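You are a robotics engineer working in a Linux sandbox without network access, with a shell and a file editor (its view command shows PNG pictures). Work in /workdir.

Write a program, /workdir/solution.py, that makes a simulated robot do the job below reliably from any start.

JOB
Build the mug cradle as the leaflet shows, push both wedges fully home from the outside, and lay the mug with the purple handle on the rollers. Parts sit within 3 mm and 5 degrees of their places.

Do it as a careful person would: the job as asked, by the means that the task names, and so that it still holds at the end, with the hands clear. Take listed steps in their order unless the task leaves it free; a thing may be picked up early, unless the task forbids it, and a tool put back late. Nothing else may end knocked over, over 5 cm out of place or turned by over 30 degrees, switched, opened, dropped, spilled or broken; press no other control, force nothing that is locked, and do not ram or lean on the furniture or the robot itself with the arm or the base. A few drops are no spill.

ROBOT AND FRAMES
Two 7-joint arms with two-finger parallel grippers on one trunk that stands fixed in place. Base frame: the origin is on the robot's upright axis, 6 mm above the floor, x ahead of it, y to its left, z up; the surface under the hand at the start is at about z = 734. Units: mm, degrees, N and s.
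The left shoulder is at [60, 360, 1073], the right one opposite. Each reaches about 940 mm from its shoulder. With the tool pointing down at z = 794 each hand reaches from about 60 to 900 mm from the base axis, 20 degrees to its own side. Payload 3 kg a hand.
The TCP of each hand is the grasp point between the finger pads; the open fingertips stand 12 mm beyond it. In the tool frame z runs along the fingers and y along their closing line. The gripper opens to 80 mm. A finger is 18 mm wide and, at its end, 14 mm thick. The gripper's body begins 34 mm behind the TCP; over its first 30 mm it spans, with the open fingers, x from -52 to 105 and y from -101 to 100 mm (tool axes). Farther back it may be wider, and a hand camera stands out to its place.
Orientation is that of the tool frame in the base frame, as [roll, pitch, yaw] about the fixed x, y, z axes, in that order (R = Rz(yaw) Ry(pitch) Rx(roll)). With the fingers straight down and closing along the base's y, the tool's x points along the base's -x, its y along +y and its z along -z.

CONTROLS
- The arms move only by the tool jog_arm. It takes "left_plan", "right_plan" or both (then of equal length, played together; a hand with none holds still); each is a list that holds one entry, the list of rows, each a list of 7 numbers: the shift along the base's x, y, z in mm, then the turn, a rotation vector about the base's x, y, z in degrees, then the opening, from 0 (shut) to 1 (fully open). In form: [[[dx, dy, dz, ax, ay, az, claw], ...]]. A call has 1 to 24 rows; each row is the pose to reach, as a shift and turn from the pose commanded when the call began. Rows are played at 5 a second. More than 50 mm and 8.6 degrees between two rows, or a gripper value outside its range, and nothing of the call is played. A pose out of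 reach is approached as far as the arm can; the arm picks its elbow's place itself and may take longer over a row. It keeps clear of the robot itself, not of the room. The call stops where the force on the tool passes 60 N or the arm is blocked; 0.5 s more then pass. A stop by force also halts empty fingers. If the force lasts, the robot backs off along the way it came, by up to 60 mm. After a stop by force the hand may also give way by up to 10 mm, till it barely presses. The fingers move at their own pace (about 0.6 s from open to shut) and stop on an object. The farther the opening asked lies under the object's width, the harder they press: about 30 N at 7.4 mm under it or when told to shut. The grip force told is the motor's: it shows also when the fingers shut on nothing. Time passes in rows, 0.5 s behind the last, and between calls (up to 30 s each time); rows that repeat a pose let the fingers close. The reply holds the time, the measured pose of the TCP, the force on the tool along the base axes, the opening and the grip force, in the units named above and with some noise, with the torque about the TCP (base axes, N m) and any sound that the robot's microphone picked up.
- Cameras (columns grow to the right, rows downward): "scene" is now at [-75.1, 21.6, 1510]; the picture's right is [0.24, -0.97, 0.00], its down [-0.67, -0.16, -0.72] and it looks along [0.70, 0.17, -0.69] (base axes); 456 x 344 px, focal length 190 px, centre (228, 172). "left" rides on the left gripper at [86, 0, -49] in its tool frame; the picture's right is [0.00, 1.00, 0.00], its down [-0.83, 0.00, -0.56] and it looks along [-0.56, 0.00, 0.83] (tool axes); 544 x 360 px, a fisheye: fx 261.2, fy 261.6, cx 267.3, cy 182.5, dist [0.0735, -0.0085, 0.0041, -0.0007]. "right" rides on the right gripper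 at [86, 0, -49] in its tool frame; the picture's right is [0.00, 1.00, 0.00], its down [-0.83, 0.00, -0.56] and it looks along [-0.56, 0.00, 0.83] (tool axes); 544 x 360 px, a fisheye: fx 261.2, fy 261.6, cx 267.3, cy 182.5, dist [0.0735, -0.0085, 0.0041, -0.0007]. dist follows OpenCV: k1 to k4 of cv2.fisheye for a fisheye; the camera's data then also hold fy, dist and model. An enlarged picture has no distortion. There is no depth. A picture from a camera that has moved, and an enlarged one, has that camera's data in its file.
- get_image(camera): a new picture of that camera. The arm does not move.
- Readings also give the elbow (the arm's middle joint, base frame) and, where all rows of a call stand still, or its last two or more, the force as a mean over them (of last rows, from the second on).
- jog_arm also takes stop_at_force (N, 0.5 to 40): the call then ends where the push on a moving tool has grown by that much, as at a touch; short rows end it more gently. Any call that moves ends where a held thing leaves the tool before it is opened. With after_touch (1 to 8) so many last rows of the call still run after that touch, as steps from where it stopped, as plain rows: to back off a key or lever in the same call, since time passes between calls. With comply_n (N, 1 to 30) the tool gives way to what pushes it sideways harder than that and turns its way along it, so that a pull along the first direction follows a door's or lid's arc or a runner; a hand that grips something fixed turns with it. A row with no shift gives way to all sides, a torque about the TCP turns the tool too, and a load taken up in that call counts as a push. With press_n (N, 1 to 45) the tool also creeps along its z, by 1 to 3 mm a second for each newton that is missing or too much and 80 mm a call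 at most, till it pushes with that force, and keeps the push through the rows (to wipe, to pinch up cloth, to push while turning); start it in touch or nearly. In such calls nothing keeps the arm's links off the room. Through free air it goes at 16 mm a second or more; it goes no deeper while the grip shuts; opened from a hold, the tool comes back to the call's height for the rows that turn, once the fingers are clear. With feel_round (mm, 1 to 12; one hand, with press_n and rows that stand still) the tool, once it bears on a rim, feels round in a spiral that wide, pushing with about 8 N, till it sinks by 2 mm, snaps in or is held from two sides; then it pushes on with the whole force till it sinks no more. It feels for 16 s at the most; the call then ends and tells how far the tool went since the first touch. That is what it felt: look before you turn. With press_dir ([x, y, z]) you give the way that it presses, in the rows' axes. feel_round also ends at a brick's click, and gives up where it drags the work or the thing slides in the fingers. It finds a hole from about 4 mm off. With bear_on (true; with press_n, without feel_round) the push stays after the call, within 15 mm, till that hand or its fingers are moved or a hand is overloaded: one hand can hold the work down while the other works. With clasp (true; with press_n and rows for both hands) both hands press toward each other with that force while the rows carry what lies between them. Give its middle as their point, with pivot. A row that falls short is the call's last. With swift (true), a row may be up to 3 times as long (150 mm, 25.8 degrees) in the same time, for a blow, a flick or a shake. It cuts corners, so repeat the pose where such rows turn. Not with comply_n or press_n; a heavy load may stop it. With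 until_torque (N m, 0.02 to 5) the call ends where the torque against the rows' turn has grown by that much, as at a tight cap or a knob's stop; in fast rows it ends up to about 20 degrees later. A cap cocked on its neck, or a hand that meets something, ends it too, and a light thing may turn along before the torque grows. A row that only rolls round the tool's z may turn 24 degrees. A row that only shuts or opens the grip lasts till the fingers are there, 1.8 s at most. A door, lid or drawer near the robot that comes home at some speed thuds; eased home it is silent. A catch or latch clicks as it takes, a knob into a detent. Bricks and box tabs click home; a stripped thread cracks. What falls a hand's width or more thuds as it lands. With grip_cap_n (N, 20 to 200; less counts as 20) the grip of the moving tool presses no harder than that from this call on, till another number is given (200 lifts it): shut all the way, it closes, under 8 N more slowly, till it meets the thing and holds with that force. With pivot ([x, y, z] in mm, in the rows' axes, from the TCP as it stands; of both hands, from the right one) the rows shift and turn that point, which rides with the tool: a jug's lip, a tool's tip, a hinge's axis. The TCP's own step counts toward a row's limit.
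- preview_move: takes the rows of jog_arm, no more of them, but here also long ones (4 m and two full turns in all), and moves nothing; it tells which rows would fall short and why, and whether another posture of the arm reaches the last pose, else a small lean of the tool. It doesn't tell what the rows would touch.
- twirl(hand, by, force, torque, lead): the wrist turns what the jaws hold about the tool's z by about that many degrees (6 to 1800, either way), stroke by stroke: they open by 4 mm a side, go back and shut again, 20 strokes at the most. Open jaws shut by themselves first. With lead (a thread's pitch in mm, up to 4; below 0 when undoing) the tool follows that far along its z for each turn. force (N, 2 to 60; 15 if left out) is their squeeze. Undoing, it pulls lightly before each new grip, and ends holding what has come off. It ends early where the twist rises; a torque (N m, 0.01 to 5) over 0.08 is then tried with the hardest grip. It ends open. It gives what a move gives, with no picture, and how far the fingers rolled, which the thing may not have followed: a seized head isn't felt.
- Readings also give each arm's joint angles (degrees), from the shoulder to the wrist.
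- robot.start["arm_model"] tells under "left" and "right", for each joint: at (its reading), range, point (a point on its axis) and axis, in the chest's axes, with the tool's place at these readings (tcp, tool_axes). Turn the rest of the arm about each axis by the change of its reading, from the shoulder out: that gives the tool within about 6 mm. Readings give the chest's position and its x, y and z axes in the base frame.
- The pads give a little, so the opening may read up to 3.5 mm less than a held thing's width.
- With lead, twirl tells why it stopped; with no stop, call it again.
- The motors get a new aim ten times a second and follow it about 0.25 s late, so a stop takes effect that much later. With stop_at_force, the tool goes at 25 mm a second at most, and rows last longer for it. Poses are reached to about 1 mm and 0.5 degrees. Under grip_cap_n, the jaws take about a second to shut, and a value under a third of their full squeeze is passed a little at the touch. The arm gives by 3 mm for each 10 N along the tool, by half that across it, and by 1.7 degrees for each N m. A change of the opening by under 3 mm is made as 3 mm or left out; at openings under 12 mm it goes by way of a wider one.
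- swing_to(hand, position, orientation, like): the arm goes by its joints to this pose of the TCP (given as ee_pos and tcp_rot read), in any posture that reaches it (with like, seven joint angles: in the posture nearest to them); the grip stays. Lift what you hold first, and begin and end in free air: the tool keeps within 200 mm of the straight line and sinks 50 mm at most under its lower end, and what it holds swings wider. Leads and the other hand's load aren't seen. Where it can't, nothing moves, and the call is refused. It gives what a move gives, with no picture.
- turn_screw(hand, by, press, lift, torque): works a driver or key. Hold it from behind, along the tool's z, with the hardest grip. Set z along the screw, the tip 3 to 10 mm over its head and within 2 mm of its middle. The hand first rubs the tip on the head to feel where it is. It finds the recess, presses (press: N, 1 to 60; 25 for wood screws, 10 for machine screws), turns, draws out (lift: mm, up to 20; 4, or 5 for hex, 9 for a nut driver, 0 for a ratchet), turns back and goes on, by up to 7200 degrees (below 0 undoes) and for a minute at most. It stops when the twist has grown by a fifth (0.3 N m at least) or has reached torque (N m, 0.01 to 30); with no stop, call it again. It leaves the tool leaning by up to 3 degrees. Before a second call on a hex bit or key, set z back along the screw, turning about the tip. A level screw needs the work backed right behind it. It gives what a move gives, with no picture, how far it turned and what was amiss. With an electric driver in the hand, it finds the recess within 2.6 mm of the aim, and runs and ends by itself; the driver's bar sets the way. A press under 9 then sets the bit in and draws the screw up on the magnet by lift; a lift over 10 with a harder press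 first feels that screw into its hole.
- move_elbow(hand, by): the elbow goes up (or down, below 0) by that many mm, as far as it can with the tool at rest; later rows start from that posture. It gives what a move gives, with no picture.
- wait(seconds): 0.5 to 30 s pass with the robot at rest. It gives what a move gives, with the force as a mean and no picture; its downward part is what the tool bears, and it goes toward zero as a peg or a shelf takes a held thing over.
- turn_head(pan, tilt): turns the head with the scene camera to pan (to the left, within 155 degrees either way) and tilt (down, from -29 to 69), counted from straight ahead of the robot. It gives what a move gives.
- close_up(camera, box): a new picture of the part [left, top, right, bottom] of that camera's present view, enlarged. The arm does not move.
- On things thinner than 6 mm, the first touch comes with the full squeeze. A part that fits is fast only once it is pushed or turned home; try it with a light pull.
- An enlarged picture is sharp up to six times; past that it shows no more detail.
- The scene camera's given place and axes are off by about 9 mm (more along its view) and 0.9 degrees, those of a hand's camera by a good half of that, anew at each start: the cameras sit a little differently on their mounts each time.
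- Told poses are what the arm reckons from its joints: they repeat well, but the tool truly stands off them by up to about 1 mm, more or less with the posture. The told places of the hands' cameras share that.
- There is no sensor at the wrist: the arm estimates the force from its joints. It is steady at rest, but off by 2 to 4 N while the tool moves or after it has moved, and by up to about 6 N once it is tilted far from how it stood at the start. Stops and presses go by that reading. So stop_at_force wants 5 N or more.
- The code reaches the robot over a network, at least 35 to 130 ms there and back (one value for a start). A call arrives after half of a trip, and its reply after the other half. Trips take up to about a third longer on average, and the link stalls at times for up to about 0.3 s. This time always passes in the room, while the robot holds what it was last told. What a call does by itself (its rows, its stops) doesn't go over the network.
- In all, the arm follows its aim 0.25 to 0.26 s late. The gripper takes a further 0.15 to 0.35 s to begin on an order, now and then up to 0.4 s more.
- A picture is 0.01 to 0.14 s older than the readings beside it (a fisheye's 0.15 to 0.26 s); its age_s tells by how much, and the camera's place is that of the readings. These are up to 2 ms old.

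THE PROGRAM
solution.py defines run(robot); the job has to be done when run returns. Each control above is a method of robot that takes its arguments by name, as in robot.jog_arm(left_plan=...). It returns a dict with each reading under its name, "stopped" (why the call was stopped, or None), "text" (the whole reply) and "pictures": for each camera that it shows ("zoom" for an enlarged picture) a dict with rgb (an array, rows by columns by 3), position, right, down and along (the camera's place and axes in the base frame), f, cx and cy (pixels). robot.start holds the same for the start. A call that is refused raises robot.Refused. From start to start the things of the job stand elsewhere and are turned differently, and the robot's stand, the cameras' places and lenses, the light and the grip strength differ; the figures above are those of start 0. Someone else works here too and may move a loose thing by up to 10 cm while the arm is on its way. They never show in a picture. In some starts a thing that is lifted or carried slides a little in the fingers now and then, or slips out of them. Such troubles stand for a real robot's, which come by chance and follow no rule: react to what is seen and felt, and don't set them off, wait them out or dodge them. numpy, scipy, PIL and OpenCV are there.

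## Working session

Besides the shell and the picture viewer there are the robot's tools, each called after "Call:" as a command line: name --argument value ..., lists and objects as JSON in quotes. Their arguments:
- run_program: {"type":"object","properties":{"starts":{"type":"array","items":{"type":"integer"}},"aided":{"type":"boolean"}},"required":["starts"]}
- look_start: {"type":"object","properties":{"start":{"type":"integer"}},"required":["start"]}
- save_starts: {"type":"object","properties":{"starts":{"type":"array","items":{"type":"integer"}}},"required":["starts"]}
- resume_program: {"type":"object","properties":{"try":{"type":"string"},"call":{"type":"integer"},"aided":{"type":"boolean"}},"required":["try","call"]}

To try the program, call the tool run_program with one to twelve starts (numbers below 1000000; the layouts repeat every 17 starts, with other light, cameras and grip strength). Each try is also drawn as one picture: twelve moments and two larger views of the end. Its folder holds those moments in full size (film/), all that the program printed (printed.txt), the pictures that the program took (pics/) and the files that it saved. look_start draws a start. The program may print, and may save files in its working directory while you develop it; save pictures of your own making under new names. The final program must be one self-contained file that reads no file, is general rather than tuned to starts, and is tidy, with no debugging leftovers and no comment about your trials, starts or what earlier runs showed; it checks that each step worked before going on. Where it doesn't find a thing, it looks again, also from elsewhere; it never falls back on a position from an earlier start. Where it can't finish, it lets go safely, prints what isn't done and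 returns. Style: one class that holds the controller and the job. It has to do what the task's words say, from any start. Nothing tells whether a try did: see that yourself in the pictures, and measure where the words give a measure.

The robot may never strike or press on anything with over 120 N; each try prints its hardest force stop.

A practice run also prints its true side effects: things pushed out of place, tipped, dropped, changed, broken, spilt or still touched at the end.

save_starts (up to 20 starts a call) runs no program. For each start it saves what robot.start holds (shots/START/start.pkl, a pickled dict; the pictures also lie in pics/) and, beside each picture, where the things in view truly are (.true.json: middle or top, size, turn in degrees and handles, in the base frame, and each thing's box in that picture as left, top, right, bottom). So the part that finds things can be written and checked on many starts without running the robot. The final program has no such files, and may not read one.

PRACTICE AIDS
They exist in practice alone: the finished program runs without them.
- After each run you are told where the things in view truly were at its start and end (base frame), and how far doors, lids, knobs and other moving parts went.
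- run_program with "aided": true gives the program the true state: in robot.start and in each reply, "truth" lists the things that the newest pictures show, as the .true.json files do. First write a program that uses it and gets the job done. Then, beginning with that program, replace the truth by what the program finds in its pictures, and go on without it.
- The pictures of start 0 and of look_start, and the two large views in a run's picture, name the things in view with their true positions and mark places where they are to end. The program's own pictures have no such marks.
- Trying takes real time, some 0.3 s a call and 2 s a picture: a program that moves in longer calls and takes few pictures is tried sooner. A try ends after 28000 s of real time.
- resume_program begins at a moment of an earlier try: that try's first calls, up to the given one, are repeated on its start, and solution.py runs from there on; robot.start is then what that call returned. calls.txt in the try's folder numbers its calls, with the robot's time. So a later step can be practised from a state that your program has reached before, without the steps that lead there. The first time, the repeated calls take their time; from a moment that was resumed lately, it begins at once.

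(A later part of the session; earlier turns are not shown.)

```bash
cd /workdir && ls && wc -l src/* && cat build.py ed.py lg.sh
```

```text
__pycache__
ba0.py
build.py
col.py
dev.py
dims.pkl
dims.py
dims2.py
ed.py
exp1.py
exp_core.py
hooks.py
lg.sh
lib0.py
mont.py
off.py
old
pics
runs
shots
solution.py
src
start0
t1.py
t2.py
t3.py
t4.py
tr.py
tr2.py
tr3.py
  162 src/a_geom.py
  113 src/b_shapes.py
  333 src/c_vis.py
  103 src/d_arm.py
   93 src/e_kit.py
  287 src/f_ctl.py
  432 src/g_job.py
 1523 total
import glob,sys
text='\n\n\n'.join(open(f).read().strip('\n') for f in sorted(glob.glob('/workdir/src/[a-e]_*.py')))
text+='\n\n\n'+'\n\n'.join(open(f).read().strip('\n') for f in sorted(glob.glob('/workdir/src/[f-z]_*.py')))+'\n'
if len(sys.argv)>1:
    text+=f"\nDEV={sys.argv[2:]!r}\nexec(compile(open('/workdir/hooks.py').read(),'/workdir/hooks.py','exec'))\n"
open('/workdir/solution.py','w').write(text)
compile(text,'solution.py','exec')
print(len(text.splitlines()),'lines; long:',[i+1 for i,l in enumerate(text.splitlines()) if len(l)>120])
def rep(f,a,b):
    import glob
    p=glob.glob(f'/workdir/src/{f}_*.py')[0] if len(f)==1 else f; s=open(p).read()
    assert s.count(a)==1,(f,s.count(a),a[:80]); open(p,'w').write(s.replace(a,b))
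def redef(f,name,new):
    """replace function/method name by new text"""
    import glob,re
    p=glob.glob(f'/workdir/src/{f}_*.py')[0]; L=open(p).read().split('\n')
    i=[k for k,l in enumerate(L) if re.match(rf' {{0,4}}def {name}\(',l)]; assert len(i)==1,(name,i); i=i[0]
    ind=len(L[i])-len(L[i].lstrip()); j=i+1
    while j<len(L) and (not L[j].strip() or len(L[j])-len(L[j].lstrip())>ind): j+=1
    while not L[j-1].strip(): j-=1
    if new.strip(): L[i:j]=new.strip('\n').split('\n')
    else: del L[i:j+(1 if ind else 2)]
    open(p,'w').write('\n'.join(L))
#!/bin/bash
# lg.sh run from to [extra filter]
sed -n "/$2/,/$3/p" /workdir/runs/$1/log.txt | grep -v -E "^.{18} *(-> (travel|ease|measure|look_round|off_seat)|fit_cradle \[|fit_held \[|set_jaws|off_seat|measure|travel|judge|look_round)|fit fit_cradle (${4:-xxx})" | sed -E 's/^ *([0-9]+) +[0-9.]+ +[0-9]+ +/\1 /; s/  +/ /g; s/fit fit_/fit_/' | cut -c1-${W:-150}
```

```bash
cd /workdir && cat src/a_*.py src/b_*.py src/c_*.py
```

```text
from contextlib import suppress
from itertools import takewhile
from types import SimpleNamespace

import cv2
import numpy as np
from scipy.spatial.transform import Rotation

TABLE_LEVEL = 734.0  # roughly; the true level is measured
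WORK_AREA = (440, 1000), (-560, 620)  # limits in x and y of what the arms can work on
HOVER = 55.0  # how far from a part the hand takes its last look at it
SLACK_TO_TAKE, SLACK_TO_LEAVE = 14.0, 8.0  # how much wider than a part the fingers open
DETOUR = 4.0  # what the planner charges for laying a part down on its way
DEAD_END = 20.0  # and for a place from which it will have to be laid down once more

# ---------------------------------------------------------------- frames (mm, degrees)

X, Y, Z = np.eye(3)


def shift(x=0.0, y=0.0, z=0.0):
    frame = np.eye(4)
    frame[:3, 3] = x, y, z
    return frame


def turn(x=0.0, y=0.0, z=0.0):
    """The frame turned by this rotation vector."""
    frame = np.eye(4)
    frame[:3, :3] = cv2.Rodrigues(np.radians([float(x), y, z]))[0]
    return frame


def frame_of(x, y, z, origin=(0, 0, 0)):
    frame = np.eye(4)
    frame[:3] = np.column_stack([x, y, z, origin])
    return frame


def inverse(frame):
    return frame_of(*frame[:3, :3], -frame[:3, 3] @ frame[:3, :3])


def apply(frame, points):
    return np.asarray(points, float) @ frame[:3, :3].T + frame[:3, 3]


def turn_of(frame):
    return Rotation.from_matrix(frame[:3, :3]).as_rotvec(degrees=True)


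def offset(a, b):
    """Shift and turn that lead from frame a to frame b, in the axes of a."""
    step = inverse(a) @ b
    return np.r_[step[:3, 3], turn_of(step)]


def displaced(frame, step):
    return frame @ shift(*step[:3]) @ turn(*step[3:6])


def norm(v):
    return np.linalg.norm(v, axis=-1)


def unit(v):
    return v / (norm(v)[..., None] + 1e-12)


def heading(v):
    return np.degrees(np.arctan2(v[1], v[0]))


def angle(a, b):
    return np.degrees(np.arccos(np.clip(unit(a) @ unit(b), -1, 1)))


def grid(*axes):
    return np.stack(np.meshgrid(*axes, indexing="ij"), -1).reshape(-1, len(axes)).astype(float)


def span(half, step):
    """Evenly spaced numbers from -half to half, zero among them."""
    return np.linspace(-half, half, 2 * int(np.ceil(half / step)) + 1)


# ---------------------------------------------------------------- shapes

WOOD, RED, GREEN, PURPLE, BLACK, WHITE = range(6)


def loft(rings, hole=False):
    """Edges (with the normals of their two faces) and triangles of a skin over rings."""
    rings = np.array(rings, float)
    ends = [unit(np.cross(r, np.roll(r, -1, 0)).sum(0)) for r in (rings[0], rings[-1])]
    a, b = rings[:-1], rings[1:]
    a2, b2, rings2 = (np.roll(r, -1, 1) for r in (a, b, rings))
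    sides = unit(np.cross(b2 - a, b - a2))
    caps = [np.broadcast_to(n, rings[:1].shape) for n in (-ends[0], ends[1])]
    hubs = [np.broadcast_to(r.mean(0), rings[:1].shape) for r in (rings[0], rings[-1])]
    triangles = np.concatenate([np.stack(t, 2).reshape(-1, 3, 3) for t in (
        (a, a2, b2), (a, b2, b), (hubs[0], rings2[:1], rings[:1]), (hubs[1], rings[-1:], rings2[-1:]))])
    outward = np.sign(np.linalg.det(triangles).sum())
    sides = sides * outward * (-1 if hole else 1)
    strips = np.concatenate([caps[0] * outward, sides, caps[1] * outward])
    facing = np.concatenate([sides, sides, strips[:1], strips[-1:]]).reshape(-1, 3)
    spanned = np.cross(triangles[:, 1] - triangles[:, 0], triangles[:, 2] - triangles[:, 0])
    edges = np.concatenate([np.stack(e, 2).reshape(-1, 4, 3) for e in (
        (rings, rings2, strips[:-1], strips[1:]), (a, b, sides, np.roll(sides, 1, 1)))])
    count = np.sign((spanned * facing).sum(1)) * outward * (-1 if hole else 1)
    return SimpleNamespace(edges=edges, colours=np.full(len(edges), WOOD), triangles=triangles, facing=facing,
                           count=count)


def painted(shape, colours):
    shape.colours[:] = colours
    return shape


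def joined(*shapes):
    return SimpleNamespace(**{key: np.concatenate([vars(s)[key] for s in shapes]) for key in vars(shapes[0])})


def placed(shape, frame):
    edges = np.concatenate([apply(frame, shape.edges[:, :2]), shape.edges[:, 2:] @ frame[:3, :3].T], 1)
    return copy_of(shape, edges=edges, triangles=apply(frame, shape.triangles), facing=shape.facing @ frame[:3, :3].T)


def slab(outline, low, high, hole=False):
    """An outline in x and y, drawn out along z."""
    return loft([[(x, y, z) for x, y in outline] for z in (low, high)], hole)


def plate(outline, low, high, hole=False):
    """An outline in x and z, drawn out along y."""
    return loft([[(x, y, z) for x, z in outline] for y in (low, high)], hole)


def rectangle(x0, x1, y0, y1):
    return [(x0, y0), (x1, y0), (x1, y1), (x0, y1)]


def circle(corners):
    angles = np.linspace(0, 2 * np.pi, corners, endpoint=False)
    return np.c_[np.cos(angles), np.sin(angles)]


def box(x0, x1, y0, y1, z0, z1):
    return slab(rectangle(x0, x1, y0, y1), z0, z1)


def cloud(shape, spacing):
    """Points all over a shape's skin, about `spacing` apart."""
    points = [np.linspace(a, b, int(norm(b - a) / spacing) + 2) for a, b in shape.edges[:, :2]]
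    for corners in shape.triangles:
        steps = np.linspace(0, 1, int(1.5 * norm(corners - np.roll(corners, 1, 0)).max() / spacing) + 2)
        shares = grid(steps, steps)
        points.append(corners[0] + shares[shares.sum(1) <= 1] @ (corners[1:] - corners[0]))
    points = np.concatenate(points)
    return points[np.unique(np.round(points / spacing), axis=0, return_index=True)[1]]


# The kit at its nominal size; the size of the kit at hand is measured as one common scale.
# Base: origin in the middle of its top, x toward the back.  Cheek: origin in the middle of its tab,
# level with its shoulders, the post toward -x.  Roller: along x.  Hand rest: origin under its middle,
# long side along y.  Wedge: origin under the front of its head, tip toward x.  Mug: handle toward x.
BOARD_THICK, BASE_HEIGHT, SLOT_X, SLOT_Y = 12.0, 19.2, 12.2, 62.6
CHEEK_HALF, TAB_HALF, TAB_DEPTH, POST_X, POST_TOP, LEDGE = 4.35, 43.9, 13.9, -69.35, 107.0, 79.55
NOTCH_X, NOTCH_FLOOR, CHEEK_BACK, EYELET_Z = 27.35, 13.0, 28.8, 93.6
ROLLER_RADIUS, ROLLER_HALF, AXLE_RADIUS, AXLE_HALF = 11.7, 55.2, 3.9, 74.0
REST_THICK, TONGUE, WEDGE_HEAD = 8.7, 8.05, 13.5
MUG_RADIUS, MUG_HEIGHT = 40.1, 94.2
HANDLE_PATH = [(44, 17.4), (50, 16.1), (56, 15.5), (61.4, 16.5), (66.5, 19.3), (72, 24.8), (76, 32), (77.5, 40),
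               (77.2, 48), (75.3, 57.5), (71.9, 66.2), (68.9, 71.2), (65.1, 75.2), (59, 78.9), (52, 80.1), (45, 78.8)]


def base_shape():
    slots = [slab(rectangle(SLOT_X - 44.45, SLOT_X + 44.45, y - 4.75, y + 4.75), -BASE_HEIGHT, 0, hole=True)
             for y in (SLOT_Y, -SLOT_Y)]
    return joined(box(-80.5, 80.5, -102.5, 102.5, -BASE_HEIGHT, 0), *slots)


def cheek_shape():
    def mirrored(middle, half):
        return [(middle + x, z) for x, z in half] + [(middle - x, z) for x, z in half[::-1]]
    notch = [(6.75, CHEEK_BACK), (4.55, 23.6), (4.55, NOTCH_FLOOR)]
    post = [(14.6, LEDGE), (10.7, LEDGE), (10.7, 104.2), (8.25, POST_TOP)]
    tab = [(-TAB_HALF, 0), (-TAB_HALF, 2 - TAB_DEPTH), (1.5 - TAB_HALF, -TAB_DEPTH)]
    profile = [(POST_X - 14.6, 0), *mirrored(0, tab), (54.5, 0), (54.5, CHEEK_BACK), *mirrored(NOTCH_X, notch),
               *mirrored(-NOTCH_X, notch), (POST_X + 18.5, CHEEK_BACK), (POST_X + 14.6, CHEEK_BACK + 4),
               *mirrored(POST_X, post)]
    eyelet = rectangle(POST_X - 4.8, POST_X + 4.8, EYELET_Z - 4.9, EYELET_Z + 4.9)
    return joined(plate(profile, -CHEEK_HALF, CHEEK_HALF), plate(eyelet, -CHEEK_HALF, CHEEK_HALF, hole=True))


def rod_shape(radius, half):
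    return painted(loft([np.c_[np.full(32, x), circle(32) * radius] for x in (-half, half)]), BLACK)


def rest_shape():
    holes = [slab(rectangle(-11.4, 11.4, y - 5.15, y + 5.15), 0, REST_THICK, hole=True) for y in (SLOT_Y, -SLOT_Y)]
    return joined(box(-20.5, 20.5, -109.25, 109.25, 0, REST_THICK), *holes,
                  painted(box(-18.2, 18.2, -38.8, 38.8, REST_THICK, 13.9), GREEN))


def wedge_shape():
    return painted(plate([(-13.5, 0), (22.6, 0), (23.4, 1.5), (23.4, 6.35), (20.5, TONGUE), (0, TONGUE), (0, 20.2),
                          (-13.5, 20.2)], -TONGUE / 2, TONGUE / 2), RED)


def mug_shape():
    r, h = MUG_RADIUS, MUG_HEIGHT
    profile = [(r - 5.5, 0), (r - 1.7, 1.7), (r, 5.5), (r, h - 2.2), (r - 0.65, h - 0.65), (r - 2, h),
               (r - 3.1, h - 0.65), (r - 3.75, h - 2.2), (r - 3.75, 14), (r - 5.5, 9.5), (r - 10, 8)]
    body = loft([np.c_[circle(36) * radius, np.full(36, z)] for radius, z in profile])
    path, section = np.array(HANDLE_PATH), circle(12) * [4.2, 6.5]
    handle = loft([np.c_[x + section[:, 0] * dz, section[:, 1], z - section[:, 0] * dx]
                   for (x, z), (dx, dz) in zip(path, unit(np.gradient(path, axis=0)))])
    on_lip = body.edges[:, :2, 2].min(1) > h - 3
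    return joined(painted(body, np.where(on_lip, PURPLE, WHITE)), painted(handle, PURPLE))


def finger_shape(side):
    """A finger in the tool's axes, from its gripping face."""
    return loft([[(x, side * y, z) for x, y in rectangle(-half, half, 0, thick)]
                 for z, half, thick in ((12, 8.75, 14), (-6, 8.75, 15), (-20, 10.5, 24), (-34, 10.5, 26))])


def hand_shape():
    """The gripper's body, its camera, the box opposite and the flange."""
    return joined(box(-20, 20, -101, 101, -105, -34), box(75, 107, -13, 13, -77, -45),
                  box(20, 90, -8, 8, -110, -77), box(-52, -20, -16, 16, -82, -45), slab(circle(12) * 46, -260, -100))


def pad_shape(side):
    """The outline of a finger's pad as its hand's camera sees it, from the pad's gripping face."""
    lines = np.array([[(8.75, 9.9, -5), (8.75, 9.98, 7.5)], [(8.75, 1.5, 9.5), (8.75, 9, 9.5)],
                      [(-8.75, 1.5, -5.93), (-8.75, 8, -6.09)], [(-7, 8.95, -6), (6, 8.85, -6)],
                      [(-8.75, 0.56, -5.5), (-8.75, 0.45, 0)]]) * [1, side, 1]
    pad = box(-7, 7, 2 * side, 7 * side, -4, 6)
    pad.edges, pad.colours = np.array([[*line, X, -X] for line in lines]), np.full(len(lines), BLACK)
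    return pad


def make_thing(name, shape, scale=1.0, solid=None, **traits):
    """A thing with what it takes to search for it; its pose is None as long as it is not found.
    `shape` is what the cameras look for, `solid` what the hands keep clear of."""
    corners = shape.edges[:, 0]
    middle = (corners.min(0) + corners.max(0)) / 2
    radius = norm(corners - middle).max()
    return copy_of(SimpleNamespace(
        name=name, shape=shape, solid=solid or shape, cloud=cloud(solid or shape, radius / 9), scale=scale,
        middle=middle, radius=radius, pose=None, anchor=None, holder=None, seat=None, leeway=np.full(6, 10.0),
        stances=[turn()], yaws=np.arange(0, 360, 6), colour=WOOD, colour_height=15, spread=45, grain=3.0,
        least_score=0.6, heavy=False, last_seen=None), **traits)


def copy_of(thing, **changes):
    return SimpleNamespace(**{**vars(thing), **changes})


def world_cloud(thing, pose):
    return apply(pose, thing.cloud * thing.scale)


def centre(thing, pose):
    return apply(pose, thing.middle * thing.scale)


def resting(thing, stance):
    """The pose in which the thing, turned into a stance, rests with its middle over the origin."""
    x, y, _ = centre(thing, stance)
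    return shift(-x, -y, -apply(stance, thing.solid.edges[:, 0] * thing.scale)[:, 2].min()) @ stance


# ---------------------------------------------------------------- pictures

def make_view(picture, camera):
    """A picture with its camera: `told` is the place given, `camera.error` corrects it."""
    axes = np.column_stack([picture[key] for key in ("right", "down", "along")])
    told = frame_of(*Rotation.from_matrix(axes).as_matrix().T, picture["position"])
    rgb = cv2.GaussianBlur(np.asarray(picture["rgb"], np.float32), (0, 0), 0.8)
    contrast = rgb @ np.float32([[0.3, 0.8, 0.4], [0.5, -0.8, 0.4], [0.2, 0, -0.8]])
    return SimpleNamespace(
        camera=camera, told=told, rgb=rgb, contrast=contrast, size=np.array(rgb.shape[1::-1]),
        focal=np.array([picture["f"], picture.get("fy", picture["f"])]),
        centre=np.array([picture["cx"], picture["cy"]]) - 0.5, bend=picture.get("dist"),
        error=np.zeros(6), tools={}, screens=[], explained=np.zeros((0, 2)), charts={})


def eye(view):
    return displaced(view.told, view.camera.error + view.error)


def project(view, points):
    local = apply(inverse(eye(view)), points)
    if view.bend is None:
        return local[..., :2] / np.maximum(local[..., 2:], 1.0) * view.focal + view.centre
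    theta = np.arctan2(norm(local[..., :2]), local[..., 2])
    radius = theta * np.polyval([*view.bend[::-1], 1.0], theta ** 2)
    return unit(local[..., :2]) * radius[..., None] * view.focal + view.centre


def within(view, pixels, border=3):
    return ((pixels > border) & (pixels < view.size - 1 - border)).all(-1)


def read_at(image, pixels):
    """The image at pixels of the shape (rows, columns, 2)."""
    parts = [cv2.remap(image, np.float32(pixels[i:i + 30000]), None, cv2.INTER_LINEAR,
                       borderMode=cv2.BORDER_REPLICATE) for i in range(0, len(pixels), 30000)]
    return np.concatenate(parts)


def place_in(view, thing):
    """Where a thing was when the picture was taken; a held thing's pose counts from its tool."""
    return view.tools[thing.holder] @ thing.pose if thing.holder else thing.pose


def screens_for(view, thing, others):
    return [(o.shape, place_in(view, o), o.scale) for o in others if o is not thing] + view.screens


def hidden(origin, points, screens):
    """Which points lie behind any of the screens (shape, pose, scale), seen from origin."""
    behind = np.zeros(len(points), bool)
    for shape, pose, scale in screens:
        start = apply(inverse(pose), origin) / scale
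        lines = apply(inverse(pose), points) / scale - start
        corners = shape.triangles - start
        with np.errstate(divide="ignore", invalid="ignore"):
            spans = np.array([corners.min((0, 1)), corners.max((0, 1))])[:, None] / lines
        near = np.flatnonzero(~behind & (spans.min(0).max(1) < np.minimum(spans.max(0).min(1), 1)))
        front = (corners[:, 0] * shape.facing).sum(1) < 0
        corners, count = corners[front], shape.count[front]
        solid = np.abs(np.linalg.det(corners)) > 1e-3
        if len(near) and solid.any():
            parts = np.float32(np.linalg.inv(corners[solid]).transpose(0, 2, 1)) @ np.float32(lines[near].T)
            hit = (parts.min(1) >= 0) & (parts.sum(1) > 1 + 0.8 / norm(lines[near]))
            behind[near] = count[solid] @ hit > 0
    return behind


def outline(view, shape, pose, scale, screens, spacing=6.0):
    """Points on the visible edges of a shape (in its own frame), with their normals in the picture,
    whether each lies on the shape's rim (its normal then points off the shape) and its colour."""
    origin = eye(view)[:3, 3]
< truncated lines 348-351 >
...(faces[1] > 0)
    keep = np.flatnonzero(rim | ((faces.min(0) > 0.08) & ((first * second).sum(1) < 0.6)))
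    ends = project(view, apply(pose, shape.edges[keep, :2] * scale))
    lengths = np.minimum(norm(ends[:, 1] - ends[:, 0]), 1200.0) + 1e-9
    marks = np.arange(spacing / 2, lengths.sum(), spacing)
    which = np.searchsorted(np.cumsum(lengths), marks)
    share = ((np.cumsum(lengths)[which] - marks) / lengths[which])[:, None]
    which = keep[which]
    points = start[which] * share + end[which] * (1 - share)
    world = apply(pose, points * scale)
    seen = within(view, project(view, world)) & ((world - origin) @ eye(view)[:3, 2] > 20)
    seen[seen] = ~hidden(origin, world[seen], [(shape, pose, scale), *screens])
    which, points, world = which[seen], points[seen], world[seen]
    pixels = project(view, world)
    along = unit(project(view, world + unit(end - start)[which] @ pose[:3, :3].T * 0.2) - pixels)
    off = project(view, world + (first + second)[which] @ pose[:3, :3].T * 0.2) - pixels
    normals = along[:, ::-1] * [1, -1]
    normals *= np.where((normals * off).sum(1) < 0, -1, 1)[:, None]
    return points, normals, rim[which], shape.colours[which]


def edges_near(view, pixels, normals, reach):
    """The strongest edges along each normal: how far off they lie, and their strengths."""
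    steps = np.arange(-reach - 2, reach + 3)
    lines = pixels[:, None] + normals[:, None] * steps[:, None]
    beside = (normals[:, ::-1] * [1, -1])[:, None]
    profile = sum(read_at(view.contrast, lines + beside * k) for k in (-2, 0, 2)) / 3
    slope = norm(profile[:, 2:] - profile[:, :-2]) / 2
    before, middle, after = slope[:, :-2], slope[:, 1:-1], slope[:, 2:]
    strength = np.where((middle > before) & (middle >= after) & (middle > 2.0), middle, 0)
    where = steps[2:-2] + 0.5 * (after - before) / np.maximum(2 * middle - before - after, 1e-6)
    best = np.argsort(-strength, axis=1)[:, :4]
    return np.take_along_axis(where, best, 1), np.take_along_axis(strength, best, 1)


def match_edges(view, thing, others, reach):
    """Pairs a thing's outline with the edges of a picture up to `reach` mm from it."""
    pose = place_in(view, thing)
    points, normals, rim, _ = outline(view, thing.shape, pose, thing.scale, screens_for(view, thing, others))
    if len(points) < 5:
        return None
    world = apply(pose, points * thing.scale)
    pixels = project(view, world)
    grain = np.median(apply(inverse(eye(view)), world)[:, 2]) / view.focal[0]
    where, strength = edges_near(view, pixels, normals, int(np.clip(reach / grain, 3, 60)))
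    return SimpleNamespace(view=view, thing=thing, points=points, normals=normals, rim=rim, pixels=pixels,
                           where=where, strength=strength, grain=grain, width=max(reach / grain / 2, 1.2))


def misfit(match):
    """For each outline point: pixels to its likeliest edge, the trust in that, and the point itself."""
    world = apply(place_in(match.view, match.thing), match.points * match.thing.scale)
    gaps = match.where - ((project(match.view, world) - match.pixels) * match.normals).sum(1)[:, None]
    trust = match.strength / (match.strength + 8.0) / (1 + (gaps / match.width) ** 2) ** 2
    pick = np.arange(len(gaps)), trust.argmax(1)
    return gaps[pick], trust[pick], world


def fit(views, things, others=(), reaches=(5, 3, 1.5, 0.8, 0.5), calibrate=False, rescale=False):
    """Moves the things until their outlines lie on the edges in the views.

    Each thing is held to its anchor, or else to its pose, by its `leeway` (mm and degrees). The cameras'
    mounting errors and the lying things' scale can be fitted along. Sets each thing's `support`,
    the share of its rim that lies on an edge, and `evidence`, the number of such points.
    """
    cameras = list({id(v.camera): v.camera for v in views}.values()) if calibrate else []
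    blocks = {id(item): slice(6 * i, 6 * i + 6) for i, item in enumerate([*things, *views, *cameras])}
    firmness = np.concatenate([*(t.leeway for t in things), *(v.camera.shake for v in views),
                               *(c.leeway for c in cameras), [0.05 if rescale else 1e-7]]) ** -2.0
    anchors, size = [t.pose if t.anchor is None else t.anchor for t in things], len(firmness)
    everything = list({id(t): t for t in [*things, *others]}.values())
    for view in views:
        view.error = np.zeros(6)
    for reach in reaches:
        matches = [m for v in views for t in things if (m := match_edges(v, t, everything, reach))]
        for _ in range(4):
            drift = np.concatenate([*(offset(a, t.pose) for a, t in zip(anchors, things)),
                                    *(item.error for item in [*views, *cameras]), [0]])
            matrix, pull = np.diag(firmness), -firmness * drift
            for m in matches:
                gaps, trust, world = misfit(m)
                pixels = project(m.view, world)
                slope = np.column_stack([((project(m.view, world + 0.01 * axis) - pixels) * m.normals).sum(1)
                                         for axis in (X, Y, Z)]) * 100
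                rows = np.zeros((len(gaps), size))
                for item, frame, sign in ((m.thing, place_in(m.view, m.thing), 1), (m.view, eye(m.view), -1),
                                          (m.view.camera, eye(m.view), -1)):
                    if id(item) in blocks:
                        twist = np.radians(np.cross(world - frame[:3, 3], slope))
                        rows[:, blocks[id(item)]] = sign * np.c_[slope @ frame[:3, :3], twist @ frame[:3, :3]]
                if not m.thing.holder:
                    rows[:, -1] = ((world - m.thing.pose[:3, 3]) * slope).sum(1)
                weighted = rows.T * trust / (1.0 + 0.25 * m.width ** 2)
                matrix += weighted @ rows
                pull += weighted @ gaps
            step = np.linalg.solve(matrix, pull)
            for thing in things:
                thing.pose = displaced(thing.pose, step[blocks[id(thing)]])
                thing.scale *= 1 if thing.holder else 1 + step[-1]
            for item in [*views, *cameras]:
                item.error = item.error + step[blocks[id(item)]]
    for thing in things:
        hits = [np.zeros(0, bool)]
        for m in matches:
            if m.thing is thing:
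                gaps, trust, _ = misfit(m)
                hits.append(((np.abs(gaps) < max(1.3, 0.45 / m.grain)) & (trust > 0.02))[m.rim])
        thing.evidence = int(np.concatenate(hits).sum())
        thing.support = thing.evidence / max(len(np.concatenate(hits)), 1)


def ramp(values, zero, one):
    return np.clip((values - zero) / (one - zero), 0, 1)


def likeness(rgb):
    """How much each pixel looks like WOOD, RED, GREEN, PURPLE, BLACK and WHITE."""
    red, blue = (np.log((rgb[..., channel] + 4) / (rgb[..., 1] + 4)) for channel in (0, 2))
    light = rgb.max(-1) / np.float32(np.percentile(rgb[::3, ::3].max(-1), 85) + 1)
    grey = ramp(np.hypot(red, blue), 0.55, 0.35)
    is_red = ramp(red - 0.7 * np.abs(blue), 0.25, 0.42)
    return [ramp(0.6 * red - blue, 0.1, 0.3) * ramp(red, -0.2, -0.08) * (1 - is_red), is_red,
            ramp(red + blue, -0.3, -0.45) * ramp(red, -0.1, -0.2), ramp(blue, 0.25, 0.5) * ramp(red, -0.05, 0.12),
            ramp(light, 0.56, 0.3) * grey, ramp(light, 0.35, 0.55) * grey]


def rim_charts(view, shrink, colours):
    """By colour and by direction of the normal: how much each pixel looks like the rim of a thing."""
    rgb, contrast = (cv2.resize(image, None, fx=shrink, fy=shrink, interpolation=cv2.INTER_AREA)
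                     for image in (view.rgb, view.contrast))
    looks = likeness(rgb)
    across, down = (cv2.Sobel(contrast, -1, dx, 1 - dx, scale=1 / 8) for dx in (1, 0))
    pixels = np.indices(rgb.shape[1::-1], np.float32).T.copy()
    charts = np.full((len(looks), 16, rgb.shape[0] + 2, rgb.shape[1] + 2), 0.25, np.float32)
    for k, (x, y) in enumerate(np.float32(circle(16))):
        slope = norm(across * x + down * y)
        edge = cv2.GaussianBlur(np.maximum(slope - norm(down * x - across * y), 0) / (slope + 3), (3, 3), 0)
        for colour in colours:
            inner, outer = (read_at(looks[colour], pixels + np.array([x, y]) * step) for step in (-1.3, 1.3))
            charts[colour, k, 1:-1, 1:-1] = inner * (0.1 + 0.55 * edge + 0.35 * (1 - outer))
    columns, rows = np.int32((view.explained[:, None] + 0.5) * shrink + 1 + circle(4) * 0.7).reshape(-1, 2).T
    charts[:, :, rows, columns] = np.minimum(charts[:, :, rows, columns], 0.3)
    return charts


def explain(view, things):
    """Marks the outlines of known things, so that a search does not take them for something else."""
    for thing in things:
        pose = place_in(view, thing)
        points = outline(view, thing.shape, pose, thing.scale, screens_for(view, thing, things), 3.0)[0]
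        view.explained = np.concatenate([view.explained, project(view, apply(pose, points * thing.scale))])


def agreement(view, thing, poses, shifts, grain, screens=()):
    """How well (0 to 1) the picture, seen at `grain` mm, shows the thing in each pose after each shift."""
    middle = centre(thing, poses[0])
    pixel = norm(middle - eye(view)[:3, 3]) / view.focal[0]
    shrink = min(1.0, 1.25 ** round(np.log(pixel / grain) / np.log(1.25)))
    key = shrink, frozenset(thing.shape.colours)
    if key not in view.charts:
        view.charts[key] = rim_charts(view, *key)
    charts = view.charts[key]
    probes = np.array([0 * X, X, Y, Z]) * 20
    blend = np.float32([1 - shifts.sum(1) / 20, *shifts.T / 20])
    places = np.float32((project(view, middle + shifts).T[:, None] + 0.5) * shrink + 1).copy()
    height, width = charts.shape[2:]
    last = np.float32([width - 1, height - 1])[:, None, None]
    scores = np.full((len(poses), len(shifts)), 0.25, np.float32)
    for score, pose in zip(scores, poses):
        points, normals, rim, colours = outline(view, thing.shape, pose, thing.scale, screens, thing.radius / 8 / pixel)
        if rim.sum() >= 8:
            world = apply(pose, points[rim] * thing.scale)
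            around = (project(view, world + probes[:, None]) - project(view, middle + probes)[:, None]) * shrink
            column, row = np.int32(np.clip(np.float32(around.T) @ blend + places, 0, last))
            chart = colours[rim] * 16 + np.int32(np.round(heading(normals[rim].T) / 22.5)) % 16
            score[:] = charts.take((np.int32(chart[:, None]) * height + row) * width + column).mean(0)
    return scores


def patches(views, thing, ground, others, count):
    """Places where the views show a patch of the thing's colour and about its size, apart from the others."""
    xs, ys = (np.arange(*limits, 4.0) for limits in WORK_AREA)
    points = grid(xs, ys, [thing.colour_height])
    points[:, 2] += height_at(ground.fine, points)
    amount, weight = np.zeros(len(points)), np.full(len(points), 0.3)
    for view in views:
        pixels = project(view, points)
        seen = within(view, pixels) & ~hidden(eye(view)[:3, 3], points, view.screens)
        looks = likeness(view.rgb)[thing.colour]
        for other in others:
            if thing.colour in other.shape.colours:
                rim = cv2.convexHull(np.int32(project(view, world_cloud(other, place_in(view, other)))))
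                cv2.polylines(cv2.fillConvexPoly(looks, rim, 0), [rim], True, 0, 4)
        amount += read_at(looks, pixels[:, None])[:, 0] * seen
        weight += seen
    chart = (amount / weight).reshape(len(xs), len(ys))
    near, far = (cv2.GaussianBlur(chart, (0, 0), thing.radius * share / 4).ravel() for share in (0.25, 0.8))
    off_board = cv2.distanceTransform(np.uint8(points[:, 2] < points[:, 2].min() + 1).reshape(chart.shape),
                                      cv2.DIST_L2, 3).ravel() * 4
    amount, found = (near - 0.7 * far) / (1 + (off_board / 80) ** 2), []
    least = max(0.25 * amount.max(), 0.01)
    while len(found) < count and amount.max() > least:
        found.append(points[amount.argmax()])
        amount[norm(points[:, :2] - found[-1][:2]) < thing.spread + 12] = 0
    return found


def guesses(views, thing, spot, levels, count):
    """Copies of the thing in its likeliest poses round a spot, resting on any of the levels."""
    reach = span(thing.spread, thing.grain)
    poses = [shift(*spot[:2], levels[0]) @ turn(z=yaw) @ rest
             for rest in (resting(thing, stance) for stance in thing.stances) for yaw in thing.yaws]
    return likeliest(views, thing, poses, grid(reach, reach, np.subtract(levels, levels[0])), count)


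def likeliest(views, thing, poses, shifts, count):
    scores = np.mean([agreement(view, thing, poses, shifts, thing.grain) for view in views], 0)
    return [copy_of(thing, pose=shift(*shifts[scores[i].argmax()]) @ poses[i], score=scores[i].max())
            for i in np.argsort(-scores.max(1))[:count]]


def tilted_guess(views, guess):
    """The likeliest of the tilts and depths that would make a guess look much the same in the first view."""
    middle, aside = centre(guess, guess.pose), span(guess.grain, guess.grain)
    poses = [shift(*middle) @ turn(*tilt) @ shift(*-middle) @ guess.pose
             for tilt in grid(span(30, 10), span(30, 10), span(5, 5))]
    depths = np.outer(np.arange(-4, 13) * guess.grain, unit(eye(views[0])[:3, 3] - middle))
    return likeliest(views, guess, poses, (depths[:, None] + grid(aside, aside, [0])).reshape(-1, 3), 1)[0]


def search(views, thing, spot, ground, others):
    """A copy of the thing in the pose round a spot that the views bear out best. The first is from above."""
    def fitted(guess):
        fit(views, [guess], others, (2 * thing.grain, 3, 1.5, 0.8, 0.5))
        judge(views, guess, others)
        if any(norm(centre(guess, guess.pose) - twin) < 8 for twin in twins):
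            guess.score = 0
        return guess

    twins = [centre(other, other.pose) for other in others if other.name == thing.name and not other.holder]
    for view in views:
        explain(view, [other for other in others if thing.colour in other.shape.colours])
    around = height_at(ground.fine, spot + grid(*[span(thing.radius + thing.spread / 2, 3)] * 2, [0]))
    levels = [level for level, count in zip(*np.unique(np.round(around), return_counts=True))
              if count > len(around) / 12]
    found = [fitted(guess) for guess in guesses(views, thing, spot, [*levels, *np.add(levels, 5)], 8)]
    if max(guess.support for guess in found) < 0.85:
        found += [fitted(tilted_guess(views, guess)) for guess in guesses(views[:1], thing, spot, levels, 6)]
    return fitted(max(found, key=lambda guess: guess.score))


def judge(views, thing, others):
    """Sets the thing's `score`: how well its edges and its colour bear out its pose."""
    looks = [agreement(view, thing, [place_in(view, thing)], np.zeros((1, 3)), thing.grain / 2,
                       screens_for(view, thing, others)).item() for view in views]
    thing.score = (thing.support + np.mean(looks)) / 2
```

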